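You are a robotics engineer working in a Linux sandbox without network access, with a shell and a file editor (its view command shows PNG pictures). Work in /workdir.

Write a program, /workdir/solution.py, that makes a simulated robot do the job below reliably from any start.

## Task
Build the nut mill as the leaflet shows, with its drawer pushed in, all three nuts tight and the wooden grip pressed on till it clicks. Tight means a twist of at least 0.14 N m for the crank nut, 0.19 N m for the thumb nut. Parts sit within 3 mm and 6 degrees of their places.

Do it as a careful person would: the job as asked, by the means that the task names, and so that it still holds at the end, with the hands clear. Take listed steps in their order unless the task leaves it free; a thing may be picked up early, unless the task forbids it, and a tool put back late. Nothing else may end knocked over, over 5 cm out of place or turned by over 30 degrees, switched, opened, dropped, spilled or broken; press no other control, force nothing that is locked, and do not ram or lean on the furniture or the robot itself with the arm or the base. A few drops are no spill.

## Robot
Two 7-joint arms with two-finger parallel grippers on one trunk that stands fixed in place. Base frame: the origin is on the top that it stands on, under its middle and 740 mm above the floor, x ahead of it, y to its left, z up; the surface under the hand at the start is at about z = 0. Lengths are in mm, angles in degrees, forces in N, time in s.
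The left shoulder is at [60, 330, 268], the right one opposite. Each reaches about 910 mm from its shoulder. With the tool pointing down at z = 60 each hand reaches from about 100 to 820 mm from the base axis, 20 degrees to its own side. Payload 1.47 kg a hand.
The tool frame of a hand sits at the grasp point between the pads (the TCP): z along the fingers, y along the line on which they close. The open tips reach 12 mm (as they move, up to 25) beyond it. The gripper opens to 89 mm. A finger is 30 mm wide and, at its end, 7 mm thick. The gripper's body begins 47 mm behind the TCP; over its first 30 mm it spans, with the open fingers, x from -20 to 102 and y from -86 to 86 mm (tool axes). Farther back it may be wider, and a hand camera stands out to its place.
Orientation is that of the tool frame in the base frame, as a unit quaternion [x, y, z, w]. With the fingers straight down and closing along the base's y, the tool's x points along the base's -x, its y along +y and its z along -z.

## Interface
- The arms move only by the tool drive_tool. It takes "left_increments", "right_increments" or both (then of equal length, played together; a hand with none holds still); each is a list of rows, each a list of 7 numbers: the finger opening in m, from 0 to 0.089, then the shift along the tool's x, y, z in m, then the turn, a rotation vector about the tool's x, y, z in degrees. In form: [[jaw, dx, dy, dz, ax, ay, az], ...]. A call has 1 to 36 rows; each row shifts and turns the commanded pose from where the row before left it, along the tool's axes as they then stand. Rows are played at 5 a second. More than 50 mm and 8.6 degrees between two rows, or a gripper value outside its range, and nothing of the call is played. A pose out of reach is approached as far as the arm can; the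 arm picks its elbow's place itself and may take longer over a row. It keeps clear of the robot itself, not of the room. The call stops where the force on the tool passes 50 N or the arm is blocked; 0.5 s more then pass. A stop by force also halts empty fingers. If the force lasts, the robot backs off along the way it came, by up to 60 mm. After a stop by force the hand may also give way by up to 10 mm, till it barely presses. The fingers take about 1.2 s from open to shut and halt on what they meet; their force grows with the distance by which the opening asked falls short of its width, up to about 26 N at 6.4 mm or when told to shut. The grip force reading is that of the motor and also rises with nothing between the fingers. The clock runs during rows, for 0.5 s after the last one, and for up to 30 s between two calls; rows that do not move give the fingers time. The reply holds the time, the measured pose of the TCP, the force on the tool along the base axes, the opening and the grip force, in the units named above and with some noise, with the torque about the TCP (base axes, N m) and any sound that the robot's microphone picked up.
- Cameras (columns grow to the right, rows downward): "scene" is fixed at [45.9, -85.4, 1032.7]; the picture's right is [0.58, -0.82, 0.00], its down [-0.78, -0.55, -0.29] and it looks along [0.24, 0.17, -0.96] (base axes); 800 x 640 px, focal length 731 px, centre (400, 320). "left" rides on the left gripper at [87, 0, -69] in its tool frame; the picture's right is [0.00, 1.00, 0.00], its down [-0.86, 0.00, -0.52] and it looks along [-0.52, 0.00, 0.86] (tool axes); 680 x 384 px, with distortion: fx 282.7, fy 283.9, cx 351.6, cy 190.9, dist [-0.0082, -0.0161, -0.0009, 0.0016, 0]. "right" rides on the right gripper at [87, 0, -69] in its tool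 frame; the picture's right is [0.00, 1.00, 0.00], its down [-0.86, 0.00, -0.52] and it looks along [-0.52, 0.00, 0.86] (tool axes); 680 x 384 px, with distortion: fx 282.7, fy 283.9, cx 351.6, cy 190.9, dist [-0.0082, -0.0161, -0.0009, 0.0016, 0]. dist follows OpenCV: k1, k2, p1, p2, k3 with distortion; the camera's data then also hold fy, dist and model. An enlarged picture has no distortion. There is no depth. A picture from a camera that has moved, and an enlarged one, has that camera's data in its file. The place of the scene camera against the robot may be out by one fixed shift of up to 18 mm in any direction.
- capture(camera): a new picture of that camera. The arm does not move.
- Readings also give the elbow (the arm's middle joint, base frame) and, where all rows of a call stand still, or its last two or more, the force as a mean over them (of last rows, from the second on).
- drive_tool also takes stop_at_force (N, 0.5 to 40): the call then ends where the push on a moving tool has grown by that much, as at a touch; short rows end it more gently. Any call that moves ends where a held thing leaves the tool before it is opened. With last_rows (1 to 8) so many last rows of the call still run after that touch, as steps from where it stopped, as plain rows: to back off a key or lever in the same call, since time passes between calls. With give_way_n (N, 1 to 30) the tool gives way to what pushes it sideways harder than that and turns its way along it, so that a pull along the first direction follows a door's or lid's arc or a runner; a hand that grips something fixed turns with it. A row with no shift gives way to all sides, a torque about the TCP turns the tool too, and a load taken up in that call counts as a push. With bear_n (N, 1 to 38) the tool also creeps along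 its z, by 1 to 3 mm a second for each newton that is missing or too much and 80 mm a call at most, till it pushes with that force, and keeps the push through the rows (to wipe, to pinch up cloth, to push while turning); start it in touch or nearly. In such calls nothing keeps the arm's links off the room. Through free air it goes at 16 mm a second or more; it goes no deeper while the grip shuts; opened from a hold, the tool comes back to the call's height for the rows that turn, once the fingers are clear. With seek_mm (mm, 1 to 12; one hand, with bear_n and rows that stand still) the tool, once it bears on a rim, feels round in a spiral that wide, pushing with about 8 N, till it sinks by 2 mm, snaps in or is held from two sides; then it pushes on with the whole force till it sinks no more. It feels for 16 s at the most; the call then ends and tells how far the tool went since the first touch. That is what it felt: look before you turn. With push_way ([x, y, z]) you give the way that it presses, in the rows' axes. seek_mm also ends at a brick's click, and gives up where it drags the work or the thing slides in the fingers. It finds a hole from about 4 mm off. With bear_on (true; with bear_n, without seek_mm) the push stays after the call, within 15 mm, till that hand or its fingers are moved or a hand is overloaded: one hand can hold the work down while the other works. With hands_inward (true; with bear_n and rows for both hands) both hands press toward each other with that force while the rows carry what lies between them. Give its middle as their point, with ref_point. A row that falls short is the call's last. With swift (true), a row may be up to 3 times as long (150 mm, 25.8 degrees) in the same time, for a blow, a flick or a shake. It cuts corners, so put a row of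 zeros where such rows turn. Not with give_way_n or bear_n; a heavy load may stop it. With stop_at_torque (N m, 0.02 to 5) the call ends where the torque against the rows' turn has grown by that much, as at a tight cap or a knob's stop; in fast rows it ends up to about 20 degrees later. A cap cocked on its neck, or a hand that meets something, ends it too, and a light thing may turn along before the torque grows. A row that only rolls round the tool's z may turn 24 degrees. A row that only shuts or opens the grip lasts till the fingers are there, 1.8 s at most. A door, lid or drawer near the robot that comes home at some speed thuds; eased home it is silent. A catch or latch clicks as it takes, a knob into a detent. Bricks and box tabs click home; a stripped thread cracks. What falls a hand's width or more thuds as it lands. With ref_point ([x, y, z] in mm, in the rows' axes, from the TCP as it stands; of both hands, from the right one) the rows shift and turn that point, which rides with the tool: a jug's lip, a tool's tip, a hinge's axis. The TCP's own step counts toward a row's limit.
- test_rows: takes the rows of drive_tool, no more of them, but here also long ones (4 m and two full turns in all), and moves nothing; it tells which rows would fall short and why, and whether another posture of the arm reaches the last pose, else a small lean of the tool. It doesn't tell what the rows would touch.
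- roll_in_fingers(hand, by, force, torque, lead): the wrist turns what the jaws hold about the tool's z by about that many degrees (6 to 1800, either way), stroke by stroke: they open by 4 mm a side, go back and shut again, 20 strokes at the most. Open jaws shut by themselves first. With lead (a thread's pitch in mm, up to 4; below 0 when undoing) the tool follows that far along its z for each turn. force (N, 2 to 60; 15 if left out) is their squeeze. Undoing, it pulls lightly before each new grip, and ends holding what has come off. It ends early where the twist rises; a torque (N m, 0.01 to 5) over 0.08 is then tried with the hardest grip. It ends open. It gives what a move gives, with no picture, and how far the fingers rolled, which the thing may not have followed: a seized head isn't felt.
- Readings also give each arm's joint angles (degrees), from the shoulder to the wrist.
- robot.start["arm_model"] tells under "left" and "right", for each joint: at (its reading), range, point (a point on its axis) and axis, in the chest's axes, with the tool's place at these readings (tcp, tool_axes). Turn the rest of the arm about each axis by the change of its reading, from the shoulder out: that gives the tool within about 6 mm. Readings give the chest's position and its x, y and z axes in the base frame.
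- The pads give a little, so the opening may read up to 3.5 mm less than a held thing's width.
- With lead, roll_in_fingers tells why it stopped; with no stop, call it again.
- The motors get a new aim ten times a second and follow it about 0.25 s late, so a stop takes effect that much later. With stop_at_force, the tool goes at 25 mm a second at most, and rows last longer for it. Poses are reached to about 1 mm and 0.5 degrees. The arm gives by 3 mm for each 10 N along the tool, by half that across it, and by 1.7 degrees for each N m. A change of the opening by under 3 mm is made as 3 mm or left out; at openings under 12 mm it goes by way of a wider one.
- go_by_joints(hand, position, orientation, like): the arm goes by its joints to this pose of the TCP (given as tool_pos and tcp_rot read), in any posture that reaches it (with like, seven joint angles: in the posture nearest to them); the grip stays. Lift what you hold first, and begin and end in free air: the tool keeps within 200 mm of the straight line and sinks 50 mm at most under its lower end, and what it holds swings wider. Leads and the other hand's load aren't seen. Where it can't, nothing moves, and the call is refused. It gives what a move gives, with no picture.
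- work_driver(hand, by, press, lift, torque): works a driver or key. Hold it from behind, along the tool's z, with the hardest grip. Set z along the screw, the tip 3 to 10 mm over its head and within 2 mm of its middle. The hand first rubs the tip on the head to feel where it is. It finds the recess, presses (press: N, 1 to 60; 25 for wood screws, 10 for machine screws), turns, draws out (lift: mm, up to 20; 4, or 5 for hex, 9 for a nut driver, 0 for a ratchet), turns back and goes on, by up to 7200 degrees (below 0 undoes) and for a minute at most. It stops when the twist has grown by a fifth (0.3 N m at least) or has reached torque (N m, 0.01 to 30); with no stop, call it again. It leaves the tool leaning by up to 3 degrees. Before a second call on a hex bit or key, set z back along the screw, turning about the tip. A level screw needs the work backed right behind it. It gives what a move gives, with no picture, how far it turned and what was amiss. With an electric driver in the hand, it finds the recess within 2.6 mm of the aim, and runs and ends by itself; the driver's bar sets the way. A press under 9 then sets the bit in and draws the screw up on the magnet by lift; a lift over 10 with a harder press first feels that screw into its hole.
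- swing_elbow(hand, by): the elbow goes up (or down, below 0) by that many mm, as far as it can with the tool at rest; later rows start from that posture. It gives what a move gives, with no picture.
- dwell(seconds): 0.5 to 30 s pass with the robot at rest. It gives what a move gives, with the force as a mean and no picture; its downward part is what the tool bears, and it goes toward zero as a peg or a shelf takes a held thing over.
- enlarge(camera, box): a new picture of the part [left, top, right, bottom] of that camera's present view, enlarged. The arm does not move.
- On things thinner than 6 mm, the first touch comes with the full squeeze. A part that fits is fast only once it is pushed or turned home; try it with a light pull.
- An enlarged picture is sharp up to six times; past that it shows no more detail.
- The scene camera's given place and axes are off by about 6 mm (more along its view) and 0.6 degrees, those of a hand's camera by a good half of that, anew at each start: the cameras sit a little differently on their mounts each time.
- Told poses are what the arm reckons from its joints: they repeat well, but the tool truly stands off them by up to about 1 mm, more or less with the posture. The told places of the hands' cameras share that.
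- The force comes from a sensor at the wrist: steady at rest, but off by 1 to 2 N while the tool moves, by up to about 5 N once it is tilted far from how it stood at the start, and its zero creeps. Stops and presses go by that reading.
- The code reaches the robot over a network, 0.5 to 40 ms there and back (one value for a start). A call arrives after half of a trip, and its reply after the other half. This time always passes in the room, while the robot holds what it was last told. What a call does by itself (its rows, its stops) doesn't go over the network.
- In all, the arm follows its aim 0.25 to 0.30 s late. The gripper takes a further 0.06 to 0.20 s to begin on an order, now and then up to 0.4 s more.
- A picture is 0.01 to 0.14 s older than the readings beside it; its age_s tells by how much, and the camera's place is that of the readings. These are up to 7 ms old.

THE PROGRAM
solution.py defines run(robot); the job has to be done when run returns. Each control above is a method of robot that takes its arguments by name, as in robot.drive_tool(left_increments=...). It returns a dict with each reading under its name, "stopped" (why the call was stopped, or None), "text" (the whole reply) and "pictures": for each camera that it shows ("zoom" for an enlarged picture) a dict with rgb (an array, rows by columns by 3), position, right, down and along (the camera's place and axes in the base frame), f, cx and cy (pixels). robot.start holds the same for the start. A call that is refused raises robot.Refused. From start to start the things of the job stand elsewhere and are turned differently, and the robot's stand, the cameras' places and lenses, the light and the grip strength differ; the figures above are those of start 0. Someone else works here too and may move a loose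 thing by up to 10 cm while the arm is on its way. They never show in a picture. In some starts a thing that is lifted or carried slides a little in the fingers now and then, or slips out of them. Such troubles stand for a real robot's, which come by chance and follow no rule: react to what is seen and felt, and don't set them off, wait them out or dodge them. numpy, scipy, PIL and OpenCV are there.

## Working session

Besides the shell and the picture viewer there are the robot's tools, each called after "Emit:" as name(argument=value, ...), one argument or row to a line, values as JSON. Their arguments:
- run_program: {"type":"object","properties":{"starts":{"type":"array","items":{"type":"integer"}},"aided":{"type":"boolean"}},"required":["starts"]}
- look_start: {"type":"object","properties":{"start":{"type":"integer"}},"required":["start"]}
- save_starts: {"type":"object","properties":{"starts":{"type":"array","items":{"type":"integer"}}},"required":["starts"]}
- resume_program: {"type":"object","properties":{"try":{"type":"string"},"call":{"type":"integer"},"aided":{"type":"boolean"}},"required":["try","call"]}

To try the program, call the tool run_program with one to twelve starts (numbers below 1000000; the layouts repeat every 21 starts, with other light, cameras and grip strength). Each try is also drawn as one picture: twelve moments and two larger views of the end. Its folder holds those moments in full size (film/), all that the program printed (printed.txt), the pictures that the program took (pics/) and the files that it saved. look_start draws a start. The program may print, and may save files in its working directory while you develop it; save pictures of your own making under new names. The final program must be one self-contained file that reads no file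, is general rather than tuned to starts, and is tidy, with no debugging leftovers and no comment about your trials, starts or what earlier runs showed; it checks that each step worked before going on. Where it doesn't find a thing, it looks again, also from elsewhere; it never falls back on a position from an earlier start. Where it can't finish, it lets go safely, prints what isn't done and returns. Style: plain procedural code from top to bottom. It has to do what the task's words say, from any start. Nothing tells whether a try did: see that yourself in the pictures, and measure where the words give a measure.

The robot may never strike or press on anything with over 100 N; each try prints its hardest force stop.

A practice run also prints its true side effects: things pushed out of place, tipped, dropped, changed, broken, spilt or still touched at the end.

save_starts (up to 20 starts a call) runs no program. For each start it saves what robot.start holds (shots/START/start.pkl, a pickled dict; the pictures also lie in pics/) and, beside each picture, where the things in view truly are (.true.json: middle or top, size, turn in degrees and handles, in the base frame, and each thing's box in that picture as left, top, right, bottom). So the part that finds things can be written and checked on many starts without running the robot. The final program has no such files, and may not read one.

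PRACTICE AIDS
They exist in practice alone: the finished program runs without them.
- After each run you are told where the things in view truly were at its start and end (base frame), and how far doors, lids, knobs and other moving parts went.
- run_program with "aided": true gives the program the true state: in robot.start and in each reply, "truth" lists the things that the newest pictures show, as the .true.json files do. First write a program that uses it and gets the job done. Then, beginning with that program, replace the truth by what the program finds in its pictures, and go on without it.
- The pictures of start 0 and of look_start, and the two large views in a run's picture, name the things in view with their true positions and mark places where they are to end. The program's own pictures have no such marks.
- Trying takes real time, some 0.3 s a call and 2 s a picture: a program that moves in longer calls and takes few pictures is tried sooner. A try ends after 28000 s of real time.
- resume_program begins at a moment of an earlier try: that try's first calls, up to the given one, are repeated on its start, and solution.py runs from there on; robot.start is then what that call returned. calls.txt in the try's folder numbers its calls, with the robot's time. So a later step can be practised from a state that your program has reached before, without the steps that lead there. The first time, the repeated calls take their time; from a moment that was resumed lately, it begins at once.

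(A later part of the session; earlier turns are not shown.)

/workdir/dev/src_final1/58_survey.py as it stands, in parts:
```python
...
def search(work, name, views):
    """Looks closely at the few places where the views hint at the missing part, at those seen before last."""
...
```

```bash
cd /workdir; cat src/80_steps*
```

```text
# ---------------------------------------------------------------------------------------------
# The steps of the leaflet
# ---------------------------------------------------------------------------------------------

# For each part: where its foot ends in the mill's axes, the height of what it has to pass over,
# and what it is aimed at.
SEATS = {
    'drawer': ((0, -19.5, 10), 85, 'body'),
    'ring': ((0, 0, 63.9), 70, 'body'),
    'shaft': ((0, 0, 57), 88, 'body'),
    'hopper': ((0, 0, 70), 181, 'ring'),
    'spacer 1': ((-POST_X, 0, 64), 146, 'post'),
    'spacer 2': ((POST_X, 0, 64), 146, 'post'),
    'bar': ((0, 0, 124), 181, 'body'),
    'thumb nut 1': ((-POST_X, 0, 134), 146, 'post'),
    'thumb nut 2': ((POST_X, 0, 134), 146, 'post'),
    'bush': ((0, 0, 134), 181, 'tip'),
    'collar': ((0, 0, 144), 181, 'tip'),
    'crank': ((0, 0, 159.5), 181, 'tip'),
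    'crank nut': ((0, 0, 170), 181, 'tip'),
    'grip': ((CRANK_THROW, 0, 169), 192, 'pin'),
}
# The things that those guides belong to.
OWNERS = {'body': 'body', 'ring': 'ring', 'post': 'body', 'tip': 'shaft', 'pin': 'crank'}
# How far above its seat the hand lets a part go: spacers slide the last of the way, beside the
# hopper's rim, and nuts are screwed down.
LET_GO_ABOVE = {'spacer': 13, 'thumb nut': 10, 'crank nut': 7, 'grip': 1}
# The thread's pitch and the twist that a nut is tightened with.
THREADS = {'thumb nut': (1.25, 0.3), 'crank nut': (1.0, 0.23)}
STROKE = 150
NUT_GAPE = 35
CRANK_YAW = -45
REGRIPS = 5
# Shifts and turns that are tried in turn where a part does not go down.
NUDGES = ((0, 0, 0), (0.9, 0, 12), (-0.9, 0, -12), (0, 0.9, 24), (0, -0.9, -24), (0, 0, 36), (0, 0, -36), (0, 0, 45))


def note_built(work, name, pose):
    work['things'][name] = {'on': 'body', 'seat': inverse(pose_of(work, 'body')) @ pose, 'doubt': 0}


def slide_in(work, hand):
    """Carries the held drawer into the slot, as far as the fingers can go; tells whether it got there."""
    before, inside = (pose_of(work, 'body') @ pose @ hold_on(work, 'drawer') for pose in DRAWER_WAY)
    if push_to(work, hand, before, 4) > 2:
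        rise(work, hand, 60)
        if has_slid(work, hand, 'drawer'):
            return False
        raise RuntimeError('something lies before the slot')
    for aside in (0, 1.2, -1.2, 2.4, -2.4):
        shift = pose_of(work, 'body')[:3, 0] * aside
        settle(work, hand, shifted(before, shift))
        if has_slid(work, hand, 'drawer'):
            rise(work, hand, 60)
            return False
        short = push_to(work, hand, shifted(inside, shift), 6)
        show(work, hand, 'drawer short %.1f' % short)
        if short < 8:
            return True
        go_straight(work, hand, shifted(before, shift), 8)
    raise RuntimeError('the drawer does not enter the slot')


def clear_round_mill(work):
    """Moves aside the parts that would be hard to get at once the mill has grown beside them."""
    mill, cloud = pose_of(work, 'body'), obstacles(work, loose_parts(work))
    for name in PARTS[1:]:
        if name in loose_parts(work) and gap_between(pose_of(work, name), mill) < 190:
            pose, holds = pose_of(work, name), holds_on(work, name, PITCHES)
            if not any(awkwardness(work, work['builder'], pose @ hold, gape_for(name, hold), cloud, 40) < 4 for hold in holds):
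                log('   hemmed in', name)
                move_aside(work, name)
        cloud = np.vstack([cloud, cloud_of(name, mill @ pose_at(SEATS[name][0]))])


def insert_drawer(work):
    hand = work['builder']
    site_mill(work)
    clear_round_mill(work)
    mill, cloud = pose_of(work, 'body'), obstacles(work, ['drawer'])

    def suits(hold):
        return drawer_hold_suits(work, mill, hold, cloud)

    for _ in range(REGRIPS):
        fetch(work, 'drawer', suits)
        way = [mill @ pose @ hold_on(work, 'drawer') for pose in DRAWER_WAY]
        if not carry_over(work, hand, 'drawer', [shifted(way[0], 75 * UP), *way]):
            raise RuntimeError('there is no way to carry the drawer')
        if not has_slid(work, hand, 'drawer') and slide_in(work, hand):
            return let_go(work, hand, 'drawer', pose_of(work, 'drawer'))
        set_down(work, hand, 'drawer', suits)
    raise RuntimeError('the drawer keeps sliding in the fingers')


def push_drawer(work):
    """Pushes the drawer home by its knob."""
    hand = work['builder']
    for force in (5, 8):
        mill, cloud = pose_of(work, 'body'), obstacles(work)
        work['jaw'][hand] = 0
        starts = [start for y in (-160, -138) for start in ranked(pushing_poses(y), lambda pose: awkwardness(work, hand, mill @ pose, 0, cloud, 50))]
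        start = next((pose for pose in starts if travel(work, hand, shifted(mill @ pose, 45 * UP), [mill @ pose])), None)
        if start is None or push_to(work, hand, mill @ start, 4) > 3:
            del work['things']['drawer']
            raise RuntimeError('the fingers do not get before the drawer')
        home = shifted(start, (0, -86 - start[1, 3], 0))
        push_to(work, hand, mill @ home, force)
        show(work, hand, 'pushed ' + P(inverse(mill) @ tool_pose(work, hand)))
        go_straight(work, hand, mill @ shifted(home, (0, -26, 0)), 8)
        note_built(work, 'drawer', mill @ pose_at(SEATS['drawer'][0]))
        rise(work, hand, 100)
        set_jaw(work, hand, 60)
        expect(work, hand, 'body', 5, 2.5)
        if not measure(work, hand, 'drawer', 8):
            break
        log('   drawer at', P(work['things']['drawer']['seat']))
        if abs(work['things']['drawer']['seat'][1, 3] - SEATS['drawer'][0][1]) < 2:
            return
    del work['things']['drawer']
    raise RuntimeError('the drawer is not seen all the way in')


def in_slot(work):
    """Whether the drawer has entered its slot; one that is seen nowhere is looked for there."""
    if 'drawer' not in work['things']:
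        return True
    pose = inverse(pose_of(work, 'body')) @ pose_of(work, 'drawer')
    return abs(pose[0, 3]) < 8 and -112 < pose[1, 3] < 0 and abs(yaw_of(pose)) < 15


def fit_drawer(work):
    if not in_slot(work):
        insert_drawer(work)
    note_built(work, 'drawer', pose_of(work, 'body') @ DRAWER_WAY[1])
    push_drawer(work)
    work['kept free'] = np.zeros((0, 4))


def base_for(work, name):
    """The axes that the part's seat is told in, as far as they are known now."""
    owner = pose_of(work, OWNERS[SEATS[name][2]])
    return flat_pose(*owner[:2, 3], 0, yaw_of(owner))


def seats_for(work, name):
    """The poses in which the part may sit."""
    yaws = {'bar': (0, 180), 'crank': (0, 90, 180, 270)}.get(name, ANY_WAY)
    return [base_for(work, name) @ flat_pose(*SEATS[name][0], yaw) for yaw in yaws]


def guide_of(work, name):
    """The shape and the pose of what the part is aimed at, and the things that may hide it."""
    place, _, guide = SEATS[name]
    if guide == 'body':
        return form_of(work, 'body'), pose_of(work, 'body'), neighbours(work, 'body')
    others = [(shape_of(other), pose_of(work, other)) for other in (*riders(work, 'body'), name) if other != OWNERS[guide]]
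    return SHAPES[guide], pose_of(work, OWNERS[guide]) @ flat_pose(place[0] * (guide == 'post'), 0), others


def peek_poses(work, hand, name, over):
    """Poses near the given one from which the hand's camera sees the guide past the held part, the best first."""
    form, pose, others = guide_of(work, name)
    fingers, in_hand = shape(finger_blocks(opening_of(work, hand))), work['things'][name]['in hand']
    others, cloud = [thing for thing in others if thing[0] is not shape_of(name)], obstacles(work)

    def cost(tool):
        view = dict(camera_of(work, hand, tool), screens=[(fingers, tool), (shape_of(name), tool @ in_hand)])
        shown = len(visible_edges(form, pose, view, others)[0]) + 1
        strain = awkwardness(work, hand, tool, opening_of(work, hand), cloud, load=load_of(work, hand))
        # The crank sags, so the height of its pin is in doubt.
        slant = angle_between(view['pose'][:3, 3] - middle_of(form, pose), UP) * (name == 'grip')
        return np.linalg.norm(tool[:3, 3] - over[:3, 3]) / 130 - np.log(shown) + strain / 5 + slant / 15

    ahead = np.cross(UP, over[:3, 1])
    return ranked([shifted(over, up * UP + aside * over[:3, 1] - back * ahead)
                   for up in (6, 40, 95) for aside in (0, 30, -30) for back in (0, 60, 120)], cost)


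def aim(work, hand, name):
    """Measures where the part has to go."""
    guide = SEATS[name][2]
    if guide == 'body':
        return expect(work, hand, guide, 4, 2.5)
    form, rough, others = guide_of(work, name)
    reach, swing = 8 if guide == 'pin' else 4, 20 * (name == 'crank')
    views = [look(work, hand, corners(form, rough, reach + 5))]
    pose, match = find_near(form, rough, views, reach, swing, others, LEVEL_PLAY * (1, 1, 1, 1, 1, swing / 10))
    log('   aim', guide, P(pose), 'moved', (pose - rough)[:3, 3], '%.1f' % wrap(yaw_of(pose) - yaw_of(rough)), '%.2f' % match)
    if match < 0.3:
        raise RuntimeError(f'the {OWNERS[guide]} is not where it was')
    note_pose(work, OWNERS[guide], pose @ inverse(rough) @ pose_of(work, OWNERS[guide]))


def carry_over(work, hand, name, way):
    """Brings the held part to the first pose of its way, and measures its guide; tells whether it could."""
    if not any(travel(work, hand, pose, way) for pose in peek_poses(work, hand, name, way[0])[:2]):
        return False
    log('   peek', way[0][:3, :3].T @ (tool_pose(work, hand) - way[0])[:3, 3])
    aim(work, hand, name)
    return travel(work, hand, way[0], way[1:])


def lower_onto(work, hand, name, seat, height):
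    """Lowers the held part, feeling for its seat; gives the seat, or None if the part has to be gripped anew."""
    low, cloud, clear = LET_GO_ABOVE.get(kind_of(name), 0), obstacles(work), seat[2, 3] + height
    for x, y, yaw in NUDGES if name == 'crank' else NUDGES[:5]:
        turn, slid = turned((0, 0, yaw * (name == 'crank'))), has_slid(work, hand, name)
        goal = seat @ pose_at((x, y, low)) @ turn @ hold_on(work, name)
        if slid and ('nut' in name or not fits(work, hand, goal, opening_of(work, hand) + 9, cloud)):
            break
        settle(work, hand, shifted(goal, (height - low) * UP))
        short = push_to(work, hand, shifted(goal, -2 * UP * (kind_of(name) != 'spacer')), 4 if 'nut' in name or name == 'grip' else 7) - 2
        show(work, hand, 'down %s short %.1f' % (name, short))
        if short < 2:
            return seat @ turn
        height = low + short + 3
        rise(work, hand, 3)
    rise(work, hand, clear - pose_of(work, name)[2, 3])
    return None


def stroke_from(pose):
    """The poses through which the tool turns in a stroke at a nut."""
    return [pose @ turned((0, 0, angle)) for angle in (0, STROKE / 2, STROKE)]


def put_on(work, name):
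    """Fetches a part and lowers it onto its seat, still holding it; gives the seat."""
    hand, ((_, _, z), top, _) = work['builder'], SEATS[name]
    low, height = LET_GO_ABOVE.get(kind_of(name), 0), top + 10 - z
    cloud = obstacles(work, [name])

    def at_seat(seat, hold):
        return stroke_from(shifted(seat @ hold, low * UP))[:3 if 'nut' in name else 1]

    def cost(seat, hold):
        later = min(fork_cost(work, 'pin', seat, cloud), 10) if name == 'crank' else 0
        return later + max(awkwardness(work, hand, pose, gape_for(name, hold), cloud, height - low) for pose in at_seat(seat, hold))

    def suits(hold):
        return hold[2, 0] > -0.1 and any(np.isfinite(cost(seat, hold)) for seat in seats_for(work, name))

    for _ in range(REGRIPS):
        fetch(work, name, suits)
        work['tried'].add(name)
        hold, base = hold_on(work, name), base_for(work, name)
        for seat in ranked(seats_for(work, name), partial(cost, hold=hold))[:6]:
            if carry_over(work, hand, name, [shifted(seat @ hold, height * UP), *at_seat(seat, hold)]):
                reached = lower_onto(work, hand, name, base_for(work, name) @ inverse(base) @ seat, height)
                if reached is not None:
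                    return reached
                break
        set_down(work, hand, name, suits)
    raise RuntimeError(f'the {name} does not get to its seat')


def seen_seated(work, hand, name, seat):
    """The part's pose on or above its seat, if the hand's camera shows it there."""
    form, others = shape_of(name), things_near(work, seat[:3, 3], name)
    views = [look(work, hand, corners(form, seat, 12))]
    shifts = [z * UP + aside * tool_pose(work, hand)[:3, 1] for z in np.arange(-3, 14, 0.5) for aside in np.arange(-2, 2.1, 0.5)]
    pose = sweep(form, [seat], views, np.array(shifts), 0.7, others)[0]
    play = np.array([0.3, 0.3, 1, 4, 4, 4] if name == 'crank' else [0.3, 0.3, 1, 0, 0, 0])
    pose, match = fit(form, pose, views, play, others=others)
    log('   seated', name, (pose - seat)[:3, 3], 'tilt %.1f' % tilt_of(pose), '%.2f' % match, '%.2f' % colour_match(kind_of(name), pose, views))
    return pose if match * colour_match(kind_of(name), pose, views) > 0.2 else None


def find_on_mill(work, name, seats):
    """Looks for the part on those seats, from where the builder is and then from other sides."""
    hand = work['builder']
    out = bearing(pose_of(work, 'body')[:3, 3] - work['shoulder'][hand])
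    for roll in (None, 0, 100, -100):
        for seat in seats:
            if roll is None or go_to_see(work, hand, corners(shape_of(name), seat), out + roll, (0, 0, 60)):
                pose = seen_seated(work, hand, name, seat)
                if pose is not None:
                    return pose
    work['things'].pop(name, None)
    raise RuntimeError(f'the {name} is not to be seen')


def lost_on_the_way(work, name):
    """Whether the part has been in the builder's hand and is now seen nowhere on the table."""
    return name in work['tried'] and name not in work['things']


def fit_part(work, name):
    hand = work['builder']
    if name == 'grip':
        work['heard'] = ''
        find_crank(work)
    seats = seats_for(work, name)[:4 if name == 'crank' else 1]
    if not lost_on_the_way(work, name):
        seats = [put_on(work, name)]
        if name == 'bar':
            # The crank's weight leans the shaft as far as its play allows; the bar takes up its own play the other way.
            against = spin((0, 0, yaw_of(pose_of(work, 'body')) + CRANK_YAW)) @ (-1, 0, 0)
            push_to(work, hand, shifted(seats[0] @ hold_on(work, name), against), 3)
            show(work, hand, 'bar set')
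        let_go(work, hand, name, seats[0])
    pose = find_on_mill(work, name, seats)
    if pose[2, 3] > seats[0][2, 3] + (9 if name == 'grip' else 3.2):
        note_pose(work, name, pose)
        raise RuntimeError(f'the {name} stands too high')
    note_built(work, name, pose if name == 'crank' else seats[0])


def fork(work, part, opening):
    """Sets the fingers on both sides of the crank's pin or grip and shuts them to that opening, if it can."""
    hand, cloud = forking_hand(work, part), obstacles(work, ['crank', 'grip'])
    work['jaw'][hand] = FORKS[part][-1]
    work['forked'].setdefault(part, []).append(yaw_of(pose_of(work, 'crank')))
    for _, pose in forks(work, part, pose_of(work, 'crank'), cloud):
        if travel(work, hand, pose @ pose_at((0, 0, -50)), [pose]):
            settle(work, hand, pose @ pose_at((0, 0, -40)), 0.5)
            short = push_to(work, hand, pose, 4)
            show(work, hand, 'fork short %.1f' % short)
            if short < 6:
                set_jaw(work, hand, opening)
                return True
            go_straight(work, hand, pose @ pose_at((0, 0, -50)))
    return False


def unfork(work, part):
    hand = forking_hand(work, part)
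    set_jaw(work, hand, FORKS[part][-1])
    go_straight(work, hand, tool_pose(work, hand) @ pose_at((0, 0, -50)))
    park(work, hand)


def screw_down(work, name):
    """Turns the nut under the builder's fingers till it is tight."""
    hand, (pitch, torque) = work['builder'], THREADS[kind_of(name)]
    start, lowest = tool_pose(work, hand), (pose_of(work, name) @ upright_holds(name, 0)[0])[2, 3]
    for _ in range(32):
        stopped = call(work, 'roll_in_fingers', hand=hand, by=STROKE, lead=pitch, torque=torque)['stopped']
        work['jaw'][hand] = opening_of(work, hand)
        show(work, hand, 'rolled %s' % joints_of(work, hand))
        if np.linalg.norm((tool_pose(work, hand) - start)[:2, 3]) > 7:
            work['things'][name] = {'pose': flat_pose(*tool_pose(work, hand)[:2, 3], SEATS[name][0][2]), 'doubt': 2}
            raise RuntimeError(f'the {name} has come off its thread')
        if stopped:
            break
        start[2, 3] = max(min(tool_pose(work, hand)[2, 3], start[2, 3] - pitch * STROKE / 360), lowest)
        settle(work, hand, start, 0.6)
    pose = seen_seated(work, hand, name, pose_of(work, name))
    if pose is None:
        del work['things'][name]
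        raise RuntimeError(f'the {name} is not seen on its thread')
    if 'rose to the torque' not in (stopped or '') or pose[2, 3] > SEATS[name][0][2] + 2.6:
        raise RuntimeError(f'the {name} does not get down and tight')


def find_crank(work):
    """Looks which way the crank points."""
    hand, form, others = work['builder'], SHAPES['crank'], neighbours(work, 'crank')
    hub = np.append(pose_of(work, 'shaft')[:2, 3], SEATS['crank'][0][2] - 1)
    out, circle = bearing(hub - work['shoulder'][hand]), hub + rim(95, 20)[:, :3]
    for roll in (0, 100, -100):
        if go_to_see(work, hand, circle, out + roll, (-50, 0, 80)):
            views = [look(work, hand, circle)]
            rough = max(range(0, 360, 4), key=lambda yaw: colour_share(form, flat_pose(*hub, yaw), RED, views))
            poses = [flat_pose(*hub, rough + yaw) @ turned((0, sag, 0)) for yaw in range(-10, 11, 2) for sag in (0, 6)]
            pose = sweep(form, poses, views, level_grid(2, 1), 1, others)[0]
            pose, match = fit(form, pose, views, np.array([0.5, 0.5, 0.5, 1, 1, 2]), others=others)
            log('   crank', P(pose), 'off', pose[:3, 3] - hub, '%.2f' % match)
            if match * colour_match('crank', pose, views) > 0.16:
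                note_pose(work, 'crank', flat_pose(*hub, bearing(carry(pose, (CRANK_THROW, 0, 0)) - hub)))
                if built(work, 'grip'):
                    note_pose(work, 'grip', seats_for(work, 'grip')[0])
                return
    raise RuntimeError('the crank is not to be seen')


def turn_crank(work, turn):
    """Turns the crank by its grip, or by its pin as long as that is bare."""
    hand, crank = work['builder'], pose_of(work, 'crank')
    tips, width = (188, 26) if built(work, 'grip') else (174, 8)
    spots = [carry(flat_pose(*crank[:2, 3], 0, yaw_of(crank) + angle), (CRANK_THROW, 0, tips))
             for angle in np.linspace(0, turn, int(abs(turn) / 4) + 2)]
    cloud, opening = obstacles(work, ['grip', 'crank']), width + 12
    arcs = [[holding_pose(spot, width, heading, 0) for spot in spots] for heading in ANY_WAY]
    work['jaw'][hand] = opening
    for arc in ranked(arcs, lambda arc: max(awkwardness(work, hand, pose, opening, cloud) for pose in arc[::4] + arc[-1:]))[:4]:
        if travel(work, hand, shifted(arc[0], 45 * UP), arc[::4] + arc[-1:]):
            if push_to(work, hand, arc[0], 4) > 3:
                raise RuntimeError('something is in the way of the fingers at the crank')
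            set_jaw(work, hand, 0)
            drive(work, hand, [shifted(pose, 2 * UP) for pose in arc[1:] + arc[-1:]], stop_at_force=12)
            show(work, hand, 'turned %.0f' % turn)
            set_jaw(work, hand, opening)
            rise(work, hand, 50)
            return find_crank(work)
    raise RuntimeError('there is no way to turn the crank')


def ready_crank(work, part):
    """Turns the crank to where a hand can get at its pin or grip, away from where that has been tried."""
    find_crank(work)
    cloud, crank = obstacles(work, ['crank', 'grip', *loose_parts(work)]), pose_of(work, 'crank')

    def cost(turn):
        yaw = yaw_of(crank) + turn
        tried = sum(max(6 - abs(wrap(yaw - other)) / 10, 0) for other in work['forked'].get(part, ()))
        return fork_cost(work, part, flat_pose(*crank[:2, 3], 0, yaw), cloud) + tried + (abs(turn) / 200 if turn else -2.5)

    turn = min(sorted(range(-180, 180, 20), key=abs), key=cost)
    if turn:
        turn_crank(work, turn)


def return_to_nut(work, name):
    """Sets the open fingers round a nut that stands on its thread."""
    hand = work['builder']
    strokes, cloud = [stroke_from(pose_of(work, name) @ hold) for hold in upright_holds(name, 0)], obstacles(work, [name])
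    work['jaw'][hand] = NUT_GAPE
    strokes = ranked(strokes, lambda stroke: max(awkwardness(work, hand, pose, NUT_GAPE, cloud, 45) for pose in stroke))
    if not any(travel(work, hand, shifted(stroke[0], 45 * UP), stroke) for stroke in strokes[:4]):
        raise RuntimeError(f'there is no way to the {name}')
    push_to(work, hand, shifted(tool_pose(work, hand), -41 * UP), 4)


def fit_nut(work, name):
    hand = work['builder']
    if lost_on_the_way(work, name):
        seats = seats_for(work, name)[:1]
        find_on_mill(work, name, seats)
        note_built(work, name, seats[0])
    if name == 'crank nut':
        ready_crank(work, 'pin')
    if built(work, name):
        return_to_nut(work, name)
    else:
        note_built(work, name, put_on(work, name))
    try:
        if name == 'crank nut' and not fork(work, 'pin', 13):
            raise RuntimeError('the crank cannot be held')
        screw_down(work, name)
    finally:
        set_jaw(work, hand, NUT_GAPE)
        rise(work, hand, 45)
        if name == 'crank nut' and opening_of(work, other_hand(hand)) < 20:
            unfork(work, 'pin')


def press_from_above(work, force):
    """Presses on the grip's head with the shut fingers; the arm and the crank give a good way under that."""
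    hand, cloud = work['builder'], obstacles(work, ['grip'])
    poses = [holding_pose((*pose_of(work, 'grip')[:2, 3], 194), 0, heading, 0) for heading in ANY_WAY]
    work['jaw'][hand] = 0
    for pose in ranked(poses, lambda pose: awkwardness(work, hand, pose, 0, cloud, 40))[:4]:
        if travel(work, hand, shifted(pose, 34 * UP), [pose]):
            push_to(work, hand, shifted(pose, -force * UP), force)
            show(work, hand, 'pressed')
            return rise(work, hand, 40)


def press_grip(work):
    """Squeezes the grip onto its pin, with a finger under the crank; if that brings no click, presses it from above."""
    for _ in range(3):
        ready_crank(work, 'grip')
        if fork(work, 'grip', 0):
            call(work, 'dwell', seconds=1.5)
            show(work, work['builder'], 'pinched')
            unfork(work, 'grip')
            break
    for force in (18, 32):
        if 'snap' not in work['heard']:
            press_from_above(work, force)
    if 'snap' not in work['heard']:
        point_crank(work)
        raise RuntimeError('the grip does not click')


def point_crank(work):
    """Turns the crank to where the leaflet shows it, and on by as much as its play swallows."""
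    def miss():
        return wrap(CRANK_YAW - bearing(carry(work['things']['crank']['seat'], (CRANK_THROW, 0, 0))))

    find_crank(work)
    play = 1.5
    for _ in range(6):
        side = np.sign(miss())
        if abs(miss()) > 1.5:
            turn_crank(work, miss() + side * play)
            play = np.clip(play + side * miss() / 2, 0, 6)
    if abs(miss()) > 4:
        raise RuntimeError('the crank does not stay where it is turned to')


STEPS = [('fitting the drawer', fit_drawer)]
STEPS += [(f'fitting the {name}', partial(fit_nut if 'nut' in name else fit_part, name=name)) for name in PARTS[1:]]
STEPS += [('pressing the grip on', press_grip), ('turning the crank to its place', point_crank)]


def make_safe(work):
    """Lifts the hands clear, and leaves what they hold on the table."""
    for hand in HANDS:
        if tool_pose(work, hand)[2, 3] < 250:
            push_to(work, hand, shifted(tool_pose(work, hand), 70 * way_out(work, tool_pose(work, hand))), 15)
    for hand in HANDS:
        name = held_by(work, hand)
        if name:
            has_slid(work, hand, name)
            set_down(work, hand, name)


def attempt(work, step, *arguments):
    """Does a step and tells whether it worked."""
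    try:
        step(work, *arguments)
        return True
    except Exception as mishap:
        print(f'At {work["readings"]["time"]:.0f} s: {mishap}.')
        work['mishaps'].append(str(mishap))
        log('MISHAP', mishap if isinstance(mishap, RuntimeError) else traceback.format_exc())
        checkpoint(work, 'mishap%d' % work['calls'])
        return False


def hopeless(work):
    """Whether the present step has gone wrong too often, or the same way again and again."""
    return len(work['mishaps']) > 15 or any(work['mishaps'].count(mishap) > 4 for mishap in work['mishaps'])


def run(robot):
    work, done = begin(robot), 0
    while done < len(STEPS) and not hopeless(work):
        if attempt(work, survey):
            while done < len(STEPS) and attempt(work, STEPS[done][1]):
                done, work['mishaps'] = done + 1, []
                checkpoint(work, 'step%d' % done)
        attempt(work, make_safe)
    for hand in HANDS:
        attempt(work, park, hand)
    print('Not done: ' + ', '.join(what for what, _ in STEPS[done:]) if done < len(STEPS) else 'The nut mill is built.')
```

```bash
cd /workdir; cat dev/t38.py; cat dev/dry.py; cat dev/ed.py; grep -n "first clutter" src/*
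```

```text
src=open('/workdir/dev/dry.py').read()
exec(src.split("if __name__=='__main__':")[0])
work=restore(None,'057_start179','mishap256'); TAG='x'
work['robot']=Fake(work); work['readings']=work['robot'].reply()
p=flat_pose(16,214); note_pose(work,'ring',p,1)
work['clutter']=work['clutter'][np.linalg.norm(work['clutter'][:,:2]-(16,214),axis=1)>70]

name='ring'; pose=pose_of(work,name); cloud=obstacles(work,[name]); top=24
for hand in HANDS:
  for k,holds in enumerate(holds_to_move(work,name)):
    out=[]
    for hold in holds:
        h=top + 25 - extent(hand_shape(gape_for(name, hold)), pose @ hold)[0][2]
        c=awkwardness(work, hand, pose @ hold, gape_for(name, hold), cloud, h)
        if np.isfinite(c): out.append((round(c+(180 - tilt_of(pose @ hold)) / 12,1),P(pose@hold),best_posture(work,hand,pose@hold)[0],bool(releases(name,hold))))
    print(hand,k,len(holds),len(out))
    if k==1:
        for o in sorted(out,key=lambda o:o[0]): print('  ',*o)
"""dry.py run tag [seed] : runs the planning with a fake robot and perfect sight"""
exec(open('/workdir/dev/rig.py').read())
OUT=[]
def log(*a): OUT.append(' '.join(map(str,a)))
def checkpoint(work,tag):
    if tag.startswith('mishap'):
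        d = {k: v for k, v in work.items() if k != 'robot'}
        pics = {h: dict(p, rgb=p['rgb'].shape) for h, p in work['robot'].start['pictures'].items()}
        os.makedirs('/workdir/runs/dry/state',exist_ok=True); pickle.dump((d,pics),open('/workdir/runs/dry/state/%s.pkl'%TAG,'wb'))
class Fake:
    class Refused(Exception): pass
    def __init__(s,work):
        s.w=work; s.start=work['robot'].start; s.j={h:joints_of(work,h) for h in HANDS}; s.o={h:opening_of(work,h) for h in HANDS}; s.t=0; s.n=0
    def reply(s,text='',stopped=None):
        r=dict(text=text,stopped=stopped,time=s.t)
        for h in HANDS:
            p=arm_at(s.w,h,[s.j[h]])[0][0]
            r.update({h+'_tool_pos':p[:3,3],h+'_tcp_rot':Rotation.from_matrix(p[:3,:3]).as_quat(),h+'_opening':s.o[h],h+'_joint angles':s.j[h],h+'_wrist_force':0,h+'_elbow':arm_at(s.w,h,[s.j[h]])[1][0][0,:3]})
        return r
    def play(s,h,rows):
        p=arm_at(s.w,h,[s.j[h]])[0][0]; ps=[]
        for r in rows: p=p@pose_at(np.array(r[1:4])*1000,spin(r[4:])); ps.append(p)
        js=followed(s.w,h,s.j[h],ps+ps[-1:]); lo,hi=s.w['ranges'][h].T
        return js,((js>=lo-1)&(js<=hi+1)).all() and np.abs(arm_at(s.w,h,js[-1:])[0][0]-p).max()<1
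    def drive_tool(s,**k):
        h='left' if 'left_increments' in k else 'right'; rows=k[h+'_increments']; js,ok=s.play(h,rows)
        for r in rows: assert np.linalg.norm(r[1:4])<=.05 and np.linalg.norm(r[4:])<=8.6 and 0<=r[0]<=.089
        if not ok: log('!! limit',h,js[0],js[-1])
        s.j[h]=js[-1]; s.t+=.5+.2*len(rows); n=held_by(s.w,h); jaw=rows[-1][0]*1000
        s.o[h]=max(jaw,min(gape_for(n,hold_on(s.w,n))-9,85)) if n else jaw
        return s.reply()
    def dwell(s,seconds): return s.reply('heard: snap')
    def test_rows(s,**k):
        h='left' if 'left_increments' in k else 'right'
        return dict(text='every row is in reach' if s.play(h,k[h+'_increments'])[1] else 'short')
    def go_by_joints(s,hand,position,like,orientation):
        s.t+=.5+np.abs(np.array(like)-s.j[hand]).max()/45; s.j[hand]=np.array(like); return s.reply()
    def roll_in_fingers(s,hand,by,lead,torque):
        s.drive_tool(**{hand+'_increments':[[.038,0,0,lead/2400/20,0,0,by/20]]*20}); s.n+=1
        g=wall_gaps(s.w,hand,s.j[hand],[])[0]
        if g<8: log('!! roll near wall',g)
        return s.reply(stopped='rose to the torque' if s.n%2==0 else None)
def measure(work,hand,name,*a): note_pose(work,name,pose_of(work,name)); return True
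def note_held(*a): pass
def has_slid(*a): return False
def aim(*a): pass
def seen_seated(work,hand,name,seat): return seat
def survey(work): pass
def examine(work,name,rough):
    f=shape_of(name); m=middle_of(f,rough); views_of(work,m+level_grid(50,25)); e=settling(name)[2][np.argmax(WAYS_UP[:,2]@rough[2,:3])]
    log('   examine',name,P(rough),e)
    return 1,resting(f,rough[:3,:3] if e else spin((0,0,yaw_of(rough))),m*(1,1,0))
def look(*a): return None
_turn=turn_crank; TURN=[0]
def turn_crank(work,turn): TURN[0]=turn; log('turn',turn); _turn(work,turn)
def find_crank(work):
    hand=work['builder']; hub = pose_of(work, 'crank')[:3, 3]
    out, circle = bearing(hub - work['shoulder'][hand]), hub + rim(95, 20)[:, :3]
    if not any(go_to_see(work, hand, circle, out + roll, (-50, 0, 80)) for roll in (0, 100, -100)): raise RuntimeError('cannot see crank')
    turn=flat_pose(*hub,TURN[0])@inverse(flat_pose(*hub,0)); TURN[0]=0
    for n in ('crank','grip'):
        if built(work,n): note_pose(work,n,turn@pose_of(work,n))
if __name__=='__main__':
    RUN,CK=sys.argv[1:3]; TAG=RUN
    work=restore(None,RUN,CK); work.setdefault('tried',set())
    for b in ('arm base 1','arm base 2'): work['things'][b]['doubt']=2
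    work['robot']=Fake(work); work['readings']=work['robot'].reply()
    work.setdefault('searched',{}); work.setdefault('forked',{})
    if len(sys.argv)>3:
        dice=np.random.default_rng(int(sys.argv[3])); TAG=RUN+'_'+sys.argv[3]
        for n in dice.permutation([n for n in PARTS if n in work['things']])[:5]:
            n=str(n); A=[a for a in stances(kind_of(n),True) if a[2,2]<.9]; old=work['things'].pop(n); cl=obstacles(work)
            work['things'][n]=old; at=pose_of(work,n)[:3,3]*(1,1,0); del work['things'][n]; a=A[dice.integers(len(A))]
            if n=='shaft': a=spin((0,96,0))
            for r in range(10,900,3):
                p=resting(shape_of(n),spin((0,0,dice.uniform(0,360)))@a,at+np.append(dice.uniform(-r,r,2),0))
                if room_round(shape_of(n),p,cl)>3 and wall_room(work,*extent(shape_of(n),p))>5 and p[0,3]>60: break
            note_pose(work,n,p,1); log('FALLEN',n,P(p))
    done=next(i for i,n in enumerate([*PARTS,None]) if n is None or not built(work,n))
    miss=[n for n in PARTS if n not in work['things']]
    attempt(work,make_safe); tries=0; slow=[]
    while done<len(STEPS) and tries<2:
        t=time.process_time(); ok=attempt(work,STEPS[done][1]); t=time.process_time()-t
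        if t>15: slow.append('%s %.0f'%(STEPS[done][0][12:],t))
        if ok: done+=1; tries=0
        else: tries+=1; attempt(work,make_safe)
    for h in HANDS: attempt(work,park,h)
    os.makedirs('/workdir/dev/dry',exist_ok=True); open('/workdir/dev/dry/%s.txt'%TAG,'w').write('\n'.join(OUT)+'\n')
    print(RUN,'OK' if done==len(STEPS) else 'FAILED '+STEPS[done][0],'missing',miss,'sim %.0f cpu %.0f'%(work['robot'].t,time.process_time()),'moved',[l.split()[3] for l in OUT if 'set down' in l and l[0]=='#'],'drags',sum('dragged' in l for l in OUT),'noroute',sum('no route' in l for l in OUT),'slow',slow,[l[:90] for l in OUT if l.startswith(('!!','   WALL'))][:3])
import re,glob
def sub(old,new,count=1):
    hits=[f for f in glob.glob('/workdir/src/*.py') if old in open(f).read()]
    assert len(hits)==1,(hits,old[:60])
    s=open(hits[0]).read(); assert count==0 or s.count(old)==count,(s.count(old),old[:60]); open(hits[0],'w').write(s.replace(old,new))
def fn(name,new):
    """replace a top-level function (or delete with '')"""
    hits=[f for f in glob.glob('/workdir/src/*.py') if re.search(r'^def %s\('%name,open(f).read(),re.M)]
    assert len(hits)==1,(hits,name)
    s=open(hits[0]).read(); m=re.search(r'^def %s\(.*?(?=^\S|\Z)'%name,s,re.M|re.S)
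    m=re.compile(r'^def %s\([^\n]*\n(?:(?:[ \t][^\n]*)?\n)*'%name,re.M).search(s)
    new=new.strip('\n'); tail=s[m.end():]
    open(hits[0],'w').write(s[:m.start()]+(new+('\n\n\n' if tail else '\n') if new else '')+tail)
src/55_finding.py:183:    then, now = (gap_map(work, work[key])[cell_of(work, cells)] for key in ('first clutter', 'clutter'))
src/58_survey.py:15:    work.update({key: np.zeros((0, 4)) for key in ('clutter', 'first clutter', 'kept free')})
src/58_survey.py:182:        work['first clutter'], work['first views'] = work['clutter'].copy(), dict.fromkeys(work['things'], backdrops)
```

```bash
cd /workdir; cat src/58_survey*; cat src/43_things*; ls -d runs/* tries/* 2>/dev/null | tail -15; ls
```

```text
# ---------------------------------------------------------------------------------------------
# Surveying the table
# ---------------------------------------------------------------------------------------------

# Where the left hand looks from (x, y, heading, pitch); the right one mirrors them.
STATIONS = ((400, 100, -34, 0), (420, 100, -34, 40), (450, 330, 0, 40), (400, 560, 25, 30), (340, 520, 25, 0), (390, 330, 0, 0))
# Scores of a close look: one that settles the matter, and the least that is acted on.
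SURE, FAINT = 0.33, 0.19


def begin(robot):
    """All that the program knows, as it stands at the start."""
    start = robot.start
    work = {'robot': robot, 'readings': start, 'heard': '', 'builder': None, 'table': None, 'surveys': 0, 'tried': set(), 'mishaps': []}
    work.update({key: np.zeros((0, 4)) for key in ('clutter', 'first clutter', 'kept free')})
    work.update({key: {} for key in ('things', 'searched', 'first views', 'forked', 'jaw', 'shoulder', 'ranges', 'mount', 'lens', 'light')})
    note_pose(work, 'mast', np.eye(4))
    for hand, base in zip(HANDS, ('arm base 1', 'arm base 2')):
        tool, picture = tool_pose(work, hand), start['pictures'][hand]
        axes = camera_axes(picture)
        work['jaw'][hand] = WIDEST
        work['shoulder'][hand] = np.add(start['chest position'], start['arm_model'][hand]['point'][0])
        work['ranges'][hand] = np.array(start['arm_model'][hand]['range'])
        work['mount'][hand] = pose_at(axes=tool[:3, :3].T @ axes)
        work['lens'][hand] = pose_at(axes.T @ (picture['position'] - tool[:3, 3]))
        work['light'][hand] = light_in(picture['rgb'])
        note_pose(work, base, flat_pose(*work['shoulder'][hand][:2]), 2)
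    return work


def tour(work):
    """Wide views of the whole table, from somewhat different places each time."""
    views, dice = [], np.random.default_rng(work['surveys'])
    if work['table'] is None:
        views = [look_wide(work, hand) for hand in HANDS]
        find_table(work, views)
    else:
        for hand in HANDS:
            park(work, hand)
    for hand in HANDS[::-1]:
        if not held_by(work, hand):
            work['jaw'][hand] = WIDEST
        for place in STATIONS:
            change = dice.uniform(-1, 1, 4) * (40, 60, 25, 10) * (work['surveys'] > 0)
            if travel(work, hand, station(hand, *(place + change))):
                views.append(look_wide(work, hand))
        park(work, hand)
    work['surveys'] += 1
    return views


def go_to_see(work, hand, points, heading, place, pitch=0):
    """Turns the camera toward the heading, at a place that is told from the points' top and turns with it."""
    top, cloud = pose_at((*points[:, :2].mean(0), points[:, 2].max()), tool_axes(heading, pitch)), obstacles(work)
    poses = [top @ pose_at((place + higher * UP) * (1, -1, -1)) for higher in (0, 60, 120)]
    return any(awkwardness(work, hand, pose, work['jaw'][hand], cloud) < 5 and travel(work, hand, pose) for pose in poses)


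def look_from(work, hand, name, heading, place):
    box = corners(shape_of(name), pose_of(work, name), 8)
    return look(work, hand, box) if go_to_see(work, hand, box, heading, place) else None


def fly_round(work, hand):
    """Views of the mill from above, with the camera on different sides and at two heights."""
    out = bearing(pose_of(work, 'body')[:3, 3] - work['shoulder'][hand])
    places = ((-40, 0, 50), (0, 40, 110), (-60, -30, 50), (0, -40, 110), (20, 0, 50))
    views = [look_from(work, hand, 'body', out + roll, place) for roll, place in zip((-140, -70, 0, 70, 140), places)]
    return [view for view in views if view]


def find_front(work, hand):
    """Turns the body's axes so that the side with the slot, which bears bright letters, is at -y."""
    pose, turn = pose_of(work, 'body'), yaw_of(tool_pose(work, hand))
    sides = [(side, yaw_of(pose) + 90 * side + aside) for aside in (0, 25, -25, 50, -50) for side in (-1, 1)]
    for side, heading in sorted(sides[:2], key=lambda option: abs(wrap(option[1] - turn))) + sides[2:]:
        view = look_from(work, hand, 'body', heading, (105, 0, 40))
        if view:
            letters = np.stack(np.meshgrid(np.r_[-65:-35, 35:65], [54 * side], np.r_[24:37], indexing='ij'), -1)[:, 0]
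            red = sample(view['rgb'], project(view, carry(pose, letters))[0])[..., 0] / view['light'][0] + 0.02
            contrast = np.percentile(red, 93) / np.percentile(red, 30)
            log('   front', side, contrast)
            if (contrast > 1.9) == (side > 0):
                note_pose(work, 'body', pose @ turned((0, 0, 180)))
            return
    raise RuntimeError('neither side of the mill can be looked at')


def set_up(work, views):
    """Chooses the hand that builds, and calibrates both cameras."""
    mill = pose_of(work, 'body')[:3, 3]
    builder = min(HANDS, key=lambda hand: np.linalg.norm(mill - work['shoulder'][hand]))
    find_leaflets(work, views)
    calibrate(work, builder, ['body', 'board'], views + fly_round(work, builder))
    calibrate(work, other_hand(builder), ['body', 'board'], views)
    find_table(work, views)
    find_leaflets(work, views)
    find_front(work, builder)
    work['builder'] = builder
    log('   lens', *(work['lens'][h][:3, 3] for h in HANDS), 'body', P(pose_of(work, 'body')), 'table', work['table'].ravel())


def views_of(work, box):
    """Close views of a box, from up to three sides; slanting ones where a hand cannot stand over it."""
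    views, hands = [], sorted(HANDS, key=lambda hand: np.linalg.norm(box.mean(0) - work['shoulder'][hand]))
    for pitch, hand in product((0, 45, -35, 70), hands):
        if len(views) < 2 and not held_by(work, hand):
            out, work['jaw'][hand] = bearing(box.mean(0) - work['shoulder'][hand]), WIDEST
            park(work, other_hand(hand))
            for roll, ahead in ((0, 20), (110, 20), (-110, 20), (0, 100), (60, -30), (-60, -30), (160, 60), (-160, 60)):
                if len(views) < 3 and go_to_see(work, hand, box, out + roll, (ahead, 0, 55), pitch):
                    views.append(look(work, hand, box))
    return views


def credited(work, name, offers):
    """Those offers that there is room for; they count for less where the first survey showed that colour on something else."""
    views, wanted = work['first views'].get(name, ()), COLOURS_OF[kind_of(name)]
    return [(score * (1 - 0.6 * colour_share(shape_of(name), pose, wanted, views)), pose)
            for score, pose in offers if score > 0.06 and not overlaps(work, name, pose)]


def examine(work, name, rough):
    """Looks from near how the part lies at or beside that pose; gives a score and the pose."""
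    kind, form = kind_of(name), shape_of(name)
    middle, reach = middle_of(form, rough), np.linalg.norm(form['high'] - form['low']) / 2 + 20
    box = np.array(list(product(middle[0] + (-reach, reach), middle[1] + (-reach, reach), np.add(extent(form, rough), 8)[:, 2])))
    views = views_of(work, box)
    offers = credited(work, name, [pose_from_near(work, kind, middle, views)])
    if best_of(offers)[0] < SURE:
        images = [unexplained(work, view, but=grounds_for(kind)) for view in views]
        places = likely_places(kind, level_cells(middle[:2] - 90, middle[:2] + 90, middle[2]), views, images, 1)
        offers += credited(work, name, [pose_from_near(work, kind, place, views) for place in places])
    log('   examined', name, P(rough), len(views), [('%.2f' % score, score and P(pose)) for score, pose in offers])
    return best_of(offers)


def search(work, name, views):
    """Looks closely at the few places where the views hint at the missing part, at those seen before last."""
    kind, images, found = kind_of(name), [unexplained(work, view) for view in views], []
    offers = offers_for(work, kind, SHAPES[kind], views, images) + offers_for_fallen(work, kind, views, images)
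    offers = [(score, pose, middle_of(SHAPES[kind], pose)) for score, pose in credited(work, name, offers)]
    searched, before = work['searched'].setdefault(name, []), len(work['searched'].get(name, ()))

    def worth(offer):
        times = [np.linalg.norm(offer[2] - place) < 20 for place in searched]
        return offer[0] * 0.5 ** sum(times) * (not any(times[before:]))

    log('   offers', name, [('%.2f' % o[0], P(o[1])) for o in best_first(offers)[:6]])
    while len(found) < 4 and best_of(found)[0] < SURE and any(map(worth, offers)):
        _, pose, middle = max(offers, key=worth)
        searched.append(middle)
        found.append(examine(work, name, pose))
    score, pose = best_of(found)
    if score > (FAINT if before else SURE - 0.05):
        note_pose(work, name, pose, 1)


def survey(work):
    """Looks the whole table over and brings all that is known of it up to date."""
    views, first = tour(work), not work['builder']
    if first:
        find_table(work, views)
    find_stand(work, 'body', views)
    find_stand(work, 'board', views)
    if first:
        set_up(work, views)
    for name in loose_parts(work) + riders(work, 'board'):
        if not still_there(work, name, views):
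            del work['things'][name]
    if first:
        find_parts(work, views)
    find_clutter(work, views)
    missing = [name for name in PARTS if name not in work['things']]
    for name in missing:
        search(work, name, views)
    if missing:
        find_clutter(work, views)
    if first:
        fixtures = set(work['things']) - {'body', 'board', *PARTS}
        backdrops = [dict(view, colours=unexplained(work, view, but=fixtures), screens=[], slopes={}) for view in views]
        work['first clutter'], work['first views'] = work['clutter'].copy(), dict.fromkeys(work['things'], backdrops)
# ---------------------------------------------------------------------------------------------
# What is known of the things: each stands at a pose, sits on another, or is in a hand
# ---------------------------------------------------------------------------------------------

def pose_of(work, name):
    thing = work['things'][name]
    if 'hand' in thing:
        return tool_pose(work, thing['hand']) @ thing['in hand']
    return pose_of(work, thing['on']) @ thing['seat'] if 'on' in thing else thing['pose']


def note_pose(work, name, pose, doubt=0):
    parent = work['things'].get(name, {}).get('on')
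    place = {'on': parent, 'seat': inverse(pose_of(work, parent)) @ pose} if parent else {'pose': pose}
    work['things'][name] = dict(place, doubt=doubt)


def riders(work, name):
    return [other for other, thing in work['things'].items() if thing.get('on') == name]


def built(work, name):
    return name in riders(work, 'body')


def loose_parts(work):
    return [name for name in PARTS if 'pose' in work['things'].get(name, {})]


def held_by(work, hand):
    return next((name for name, thing in work['things'].items() if thing.get('hand') == hand), None)


def hold_on(work, name):
    """The pose of the tool in the axes of the part that it holds."""
    return inverse(work['things'][name]['in hand'])


def form_of(work, name):
    """A thing's shape, together with the parts that sit on it."""
    return dict(shape_of(name), fitted=[(shape_of(other), work['things'][other]['seat']) for other in riders(work, name)])


def things_near(work, place, name):
    """The shapes and poses of the things that may hide some of the named one at that place."""
    return [(shape_of(other), pose_of(work, other)) for other in work['things'] if other not in (name, *riders(work, name))
            and distance_to(shape_of(other), carry(inverse(pose_of(work, other)), [place]))[0] < 130]


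def neighbours(work, name):
    return things_near(work, pose_of(work, name)[:3, 3], name)


def cloud_of(name, pose, doubt=0):
    """Points (x, y, z, doubt) on a thing at that pose."""
    skin = carry(pose, surface(shape_of(name)))
    return np.c_[skin, np.full(len(skin), doubt)]


def guard_of(work, hand):
    """The ball (x, y, z, radius) at an arm's base that the robot keeps its hands out of."""
    return np.append(work['shoulder'][hand][:2] + (16.5, 0), (55, 69))


def obstacles(work, leave_out=()):
    """Points on everything that stands on the table."""
    clouds = [cloud_of(name, pose_of(work, name), thing['doubt'])
              for name, thing in work['things'].items() if name not in leave_out and 'hand' not in thing]
    return np.vstack([work['clutter'], *clouds, *(guard_of(work, hand) for hand in HANDS)])
runs/057_start180
runs/057_start181
runs/057_start186
runs/058_start188
runs/058_start189
runs/058_start190
runs/058_start192
runs/058_start198
runs/058_start203
runs/058_start204
runs/058_start205
runs/058_start206
runs/058_start208
runs/058_start209
runs/dry
data
dev
pics
runs
shots
solution.py
src
start0
```

```bash
cd /workdir; for k in "thumb nut" "crank nut"; do echo $k; grep -h "down $k" runs/05[0-7]*/printed.txt runs/04[4-9]*/printed.txt | grep -v "set down" | sed 's/.*short \(-\?[0-9.]*\).*/\1/' | sort -n | uniq -c | awk '{printf "%s:%s ", $2,$1}'; echo; done; grep -H "down thumb nut\|down crank nut" runs/05[0-7]*/printed.txt runs/04[0-9]*/printed.txt | grep -v "set down" | awk -F'short' '{split($2,a," "); if (a[1]>=2) {print; n=2} else if (n>0) {print; n=0}}' | cut -c1-190 | head -60; cat src/40_hands*
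```

```text
thumb nut

crank nut

# ---------------------------------------------------------------------------------------------
# The hands
# ---------------------------------------------------------------------------------------------

HANDS = ('left', 'right')
WIDEST = 89


def call(work, control, **arguments):
    """Works one of the robot's controls and notes what it reads, hears and loses on the way."""
    reply = getattr(work['robot'], control)(**arguments)
    if 'left_tool_pos' in reply:
        work['readings'] = reply
    work['heard'] += ' '.join(line for line in reply['text'].splitlines() if line.startswith('heard'))
    for hand in HANDS:
        name = held_by(work, hand)
        if name and ('left the tool' in (reply.get('stopped') or '') or opening_of(work, hand) < 4):
            del work['things'][name]
            raise RuntimeError(f'the {name} has slipped out of the {hand} hand')
    return reply


def tool_pose(work, hand):
    readings = work['readings']
    return pose_at(readings[hand + '_tool_pos'], Rotation.from_quat(readings[hand + '_tcp_rot']).as_matrix())


def tool_axes(heading, pitch=0):
    """Fingers down, with the camera toward the heading; the pitch leans the wrist away from it."""
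    return spin((0, 0, heading)) @ np.diag([1, -1, -1]) @ spin((0, pitch, 0))


def finger_reach(opening):
    """How far the finger tips stand beyond the grasp point."""
    return np.interp(opening, (0, 30, 45, 60, 76, 89), (25, 24.7, 23.6, 21.5, 17.5, 12))


def finger_blocks(opening):
    tip, pad, bulge = finger_reach(opening), opening / 2, 57 + opening / 3
    solids = []
    for half, thick, z0, z1 in ((15.5, 7.5, tip - 10, tip), (16, 12, tip - 41, tip - 10),
                                (14, 30, tip - 56, tip - 41), (14, bulge - pad, -90, tip - 56)):
        solids += [block(-half, half, pad, pad + thick, z0, z1), block(-half, half, -pad - thick, -pad, z0, z1)]
    return solids


def hand_shape(opening):
    body = [block(-25, 25, -52, 52, -80, -47), block(-38, 38, -52, 52, -150, -80), block(-57, -30, -16, 16, -122, -78)]
    camera = [block(70, 108, -16, 16, -102, -63), block(30, 95, -12, 12, -132, -90)]
    return shape(finger_blocks(opening) + body + camera + [lathe([(46, -295), (46, -150)])])


def between(start, end, step, turn=8):
    """Poses along the straight way to the end, at most step and turn apart."""
    shift, twist = end[:3, 3] - start[:3, 3], spin_of(start[:3, :3].T @ end[:3, :3])
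    count = int(max(np.linalg.norm(shift) / step, np.linalg.norm(twist) / turn)) + 1
    return [pose_at(start[:3, 3] + shift * t, start[:3, :3] @ spin(twist * t)) for t in np.arange(1, count + 1) / count]


def rows_through(work, hand, poses):
    rows, at = [], tool_pose(work, hand)
    for pose in poses:
        change, at = inverse(at) @ pose, pose
        rows.append([work['jaw'][hand] / 1000, *(change[:3, 3] / 1000).tolist(), *spin_of(change[:3, :3]).tolist()])
    return rows


def drive(work, hand, poses, **options):
    """Takes the tool through the poses, as far as the arm stays off the walls; tells why it stopped early, if it did."""
    gaps = wall_gaps(work, hand, joints_of(work, hand), poses)
    count = np.cumprod(gaps[1:] > min(6, gaps[0] - 2)).sum()
    rows = rows_through(work, hand, poses[:count])
    for first in range(0, count, 36):
        reply = call(work, 'drive_tool', **{hand + '_increments': rows[first:first + 36]}, **options)
        if reply['stopped']:
            return reply['stopped']
    if count < len(poses): log('   WALL guard', gaps)
    return None if count == len(poses) else 'a wall is in the way'


def go_straight(work, hand, pose, step=20, **options):
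    return drive(work, hand, between(tool_pose(work, hand), pose, step) + [pose], **options)


def settle(work, hand, pose, within=0.25):
    """Corrects what the arm has fallen short of the pose in free air, as long as it gets on."""
    before = np.inf
    for _ in range(5):
        miss = inverse(tool_pose(work, hand)) @ pose
        error = max(np.linalg.norm(miss[:3, 3]), np.linalg.norm(spin_of(miss[:3, :3])) / 1.5)
        if error < within or error > max(0.7 * before, 2):
            break
        go_straight(work, hand, pose)
        before = error


def set_jaw(work, hand, opening):
    work['jaw'][hand] = float(np.clip(opening, 0, WIDEST))
    drive(work, hand, [tool_pose(work, hand)] * 2)


def opening_of(work, hand):
    return work['readings'][hand + '_opening']


def push_to(work, hand, pose, force):
    """Goes straight to the pose, or till it feels that force; gives how far short it ends."""
    way = pose[:3, 3] - tool_pose(work, hand)[:3, 3]
    go_straight(work, hand, pose, 4.5 if force < 20 else 2.5, stop_at_force=force)
    return (pose[:3, 3] - tool_pose(work, hand)[:3, 3]) @ way / max(np.linalg.norm(way), 0.1)


def way_out(work, pose):
    """How the tool leaves a pose for each mm that it rises; beside an arm's base it also backs off."""
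    out = min(((pose[:3, 3] - shoulder) * (1, 1, 0) for shoulder in work['shoulder'].values()), key=np.linalg.norm)
    ahead, distance = np.cross(UP, pose[:3, 1]), np.linalg.norm(out)
    return UP + 0.7 * ahead * (ahead @ out) / distance if distance < 128 else UP


def rise(work, hand, height):
    pose = tool_pose(work, hand)
    go_straight(work, hand, shifted(pose, height * way_out(work, pose)), 12)
```

```bash
cd /workdir; ls runs/057_start179 | head; ls runs/057_start179/* | head -20; grep -l "down thumb nut" -r runs/057_start179 | head
```

```text
calls.txt
film
film.png
log.txt
pics
printed.txt
solution.py
state
views
runs/057_start179/calls.txt
runs/057_start179/film.png
runs/057_start179/log.txt
runs/057_start179/printed.txt
runs/057_start179/solution.py

runs/057_start179/film:
00_0s.png
01_24s.png
02_119s.png
03_149s.png
04_187s.png
05_235s.png
06_371s.png
07_515s.png
08_667s.png
09_844s.png
10_1056s.png
11_1342s.png
```

```bash
cd /workdir; ls runs/057_start179/log.txt; grep -n "down " runs/057_start179/log.txt | head -30; cat > dev/t40.py <<'E'
import glob,re,collections
seqs=collections.defaultdict(list)
for f in sorted(glob.glob('/workdir/runs/0[4-5]*/log.txt')):
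    last=None
    for l in open(f):
        m=re.search(r' down (thumb nut|crank nut)( \d)? short (-?[\d.]+)',l)
        if m and 'set down' not in l:
            if last is not None and last[0]==m.group(1,2): last[1].append(float(m.group(3)))
            else:
                last=(m.group(1,2),[float(m.group(3))]); seqs[m.group(1)].append((f.split('/')[3],last[1]))
for k,v in seqs.items():
    print(k,len(v)); print(sorted(collections.Counter(s[0] for _,s in v).items()))
    print([x for x in v if len(x[1])>1])
E
python dev/t40.py
```

```text
runs/057_start179/log.txt
33:#102 set down bush short -0.3 [300. 220.   0.] y-5.0 t0.0 t134 [299.3 220.4  26.6] h-35 F [0.3, 0.1, 0.8] op 23.1 cpu69
thumb nut 127
[(-2.9, 1), (-2.8, 5), (-2.7, 8), (-2.6, 9), (-2.5, 19), (-2.4, 16), (-2.3, 13), (-2.2, 9), (-2.1, 4), (-2.0, 2), (-1.9, 5), (-1.8, 5), (-1.7, 2), (-1.6, 1), (-1.5, 1), (-1.4, 1), (-1.3, 1), (-1.2, 3), (-1.1, 1), (-1.0, 3), (-0.9, 1), (0.1, 2), (0.2, 1), (0.3, 2), (0.5, 2), (0.6, 3), (0.8, 1), (0.9, 2), (1.2, 1), (1.7, 1), (1.8, 1), (2.2, 1)]
[('040_start45', [2.2, 2.1, 2.0])]
crank nut 56
[(-1.6, 1), (-1.4, 3), (-1.3, 2), (-1.2, 4), (-1.1, 7), (-1.0, 13), (-0.9, 8), (-0.8, 4), (-0.7, 5), (-0.6, 2), (-0.5, 1), (-0.3, 1), (0.1, 1), (1.8, 1), (2.0, 2), (2.6, 1)]
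[('043_start71', [2.6, -0.7])]
```

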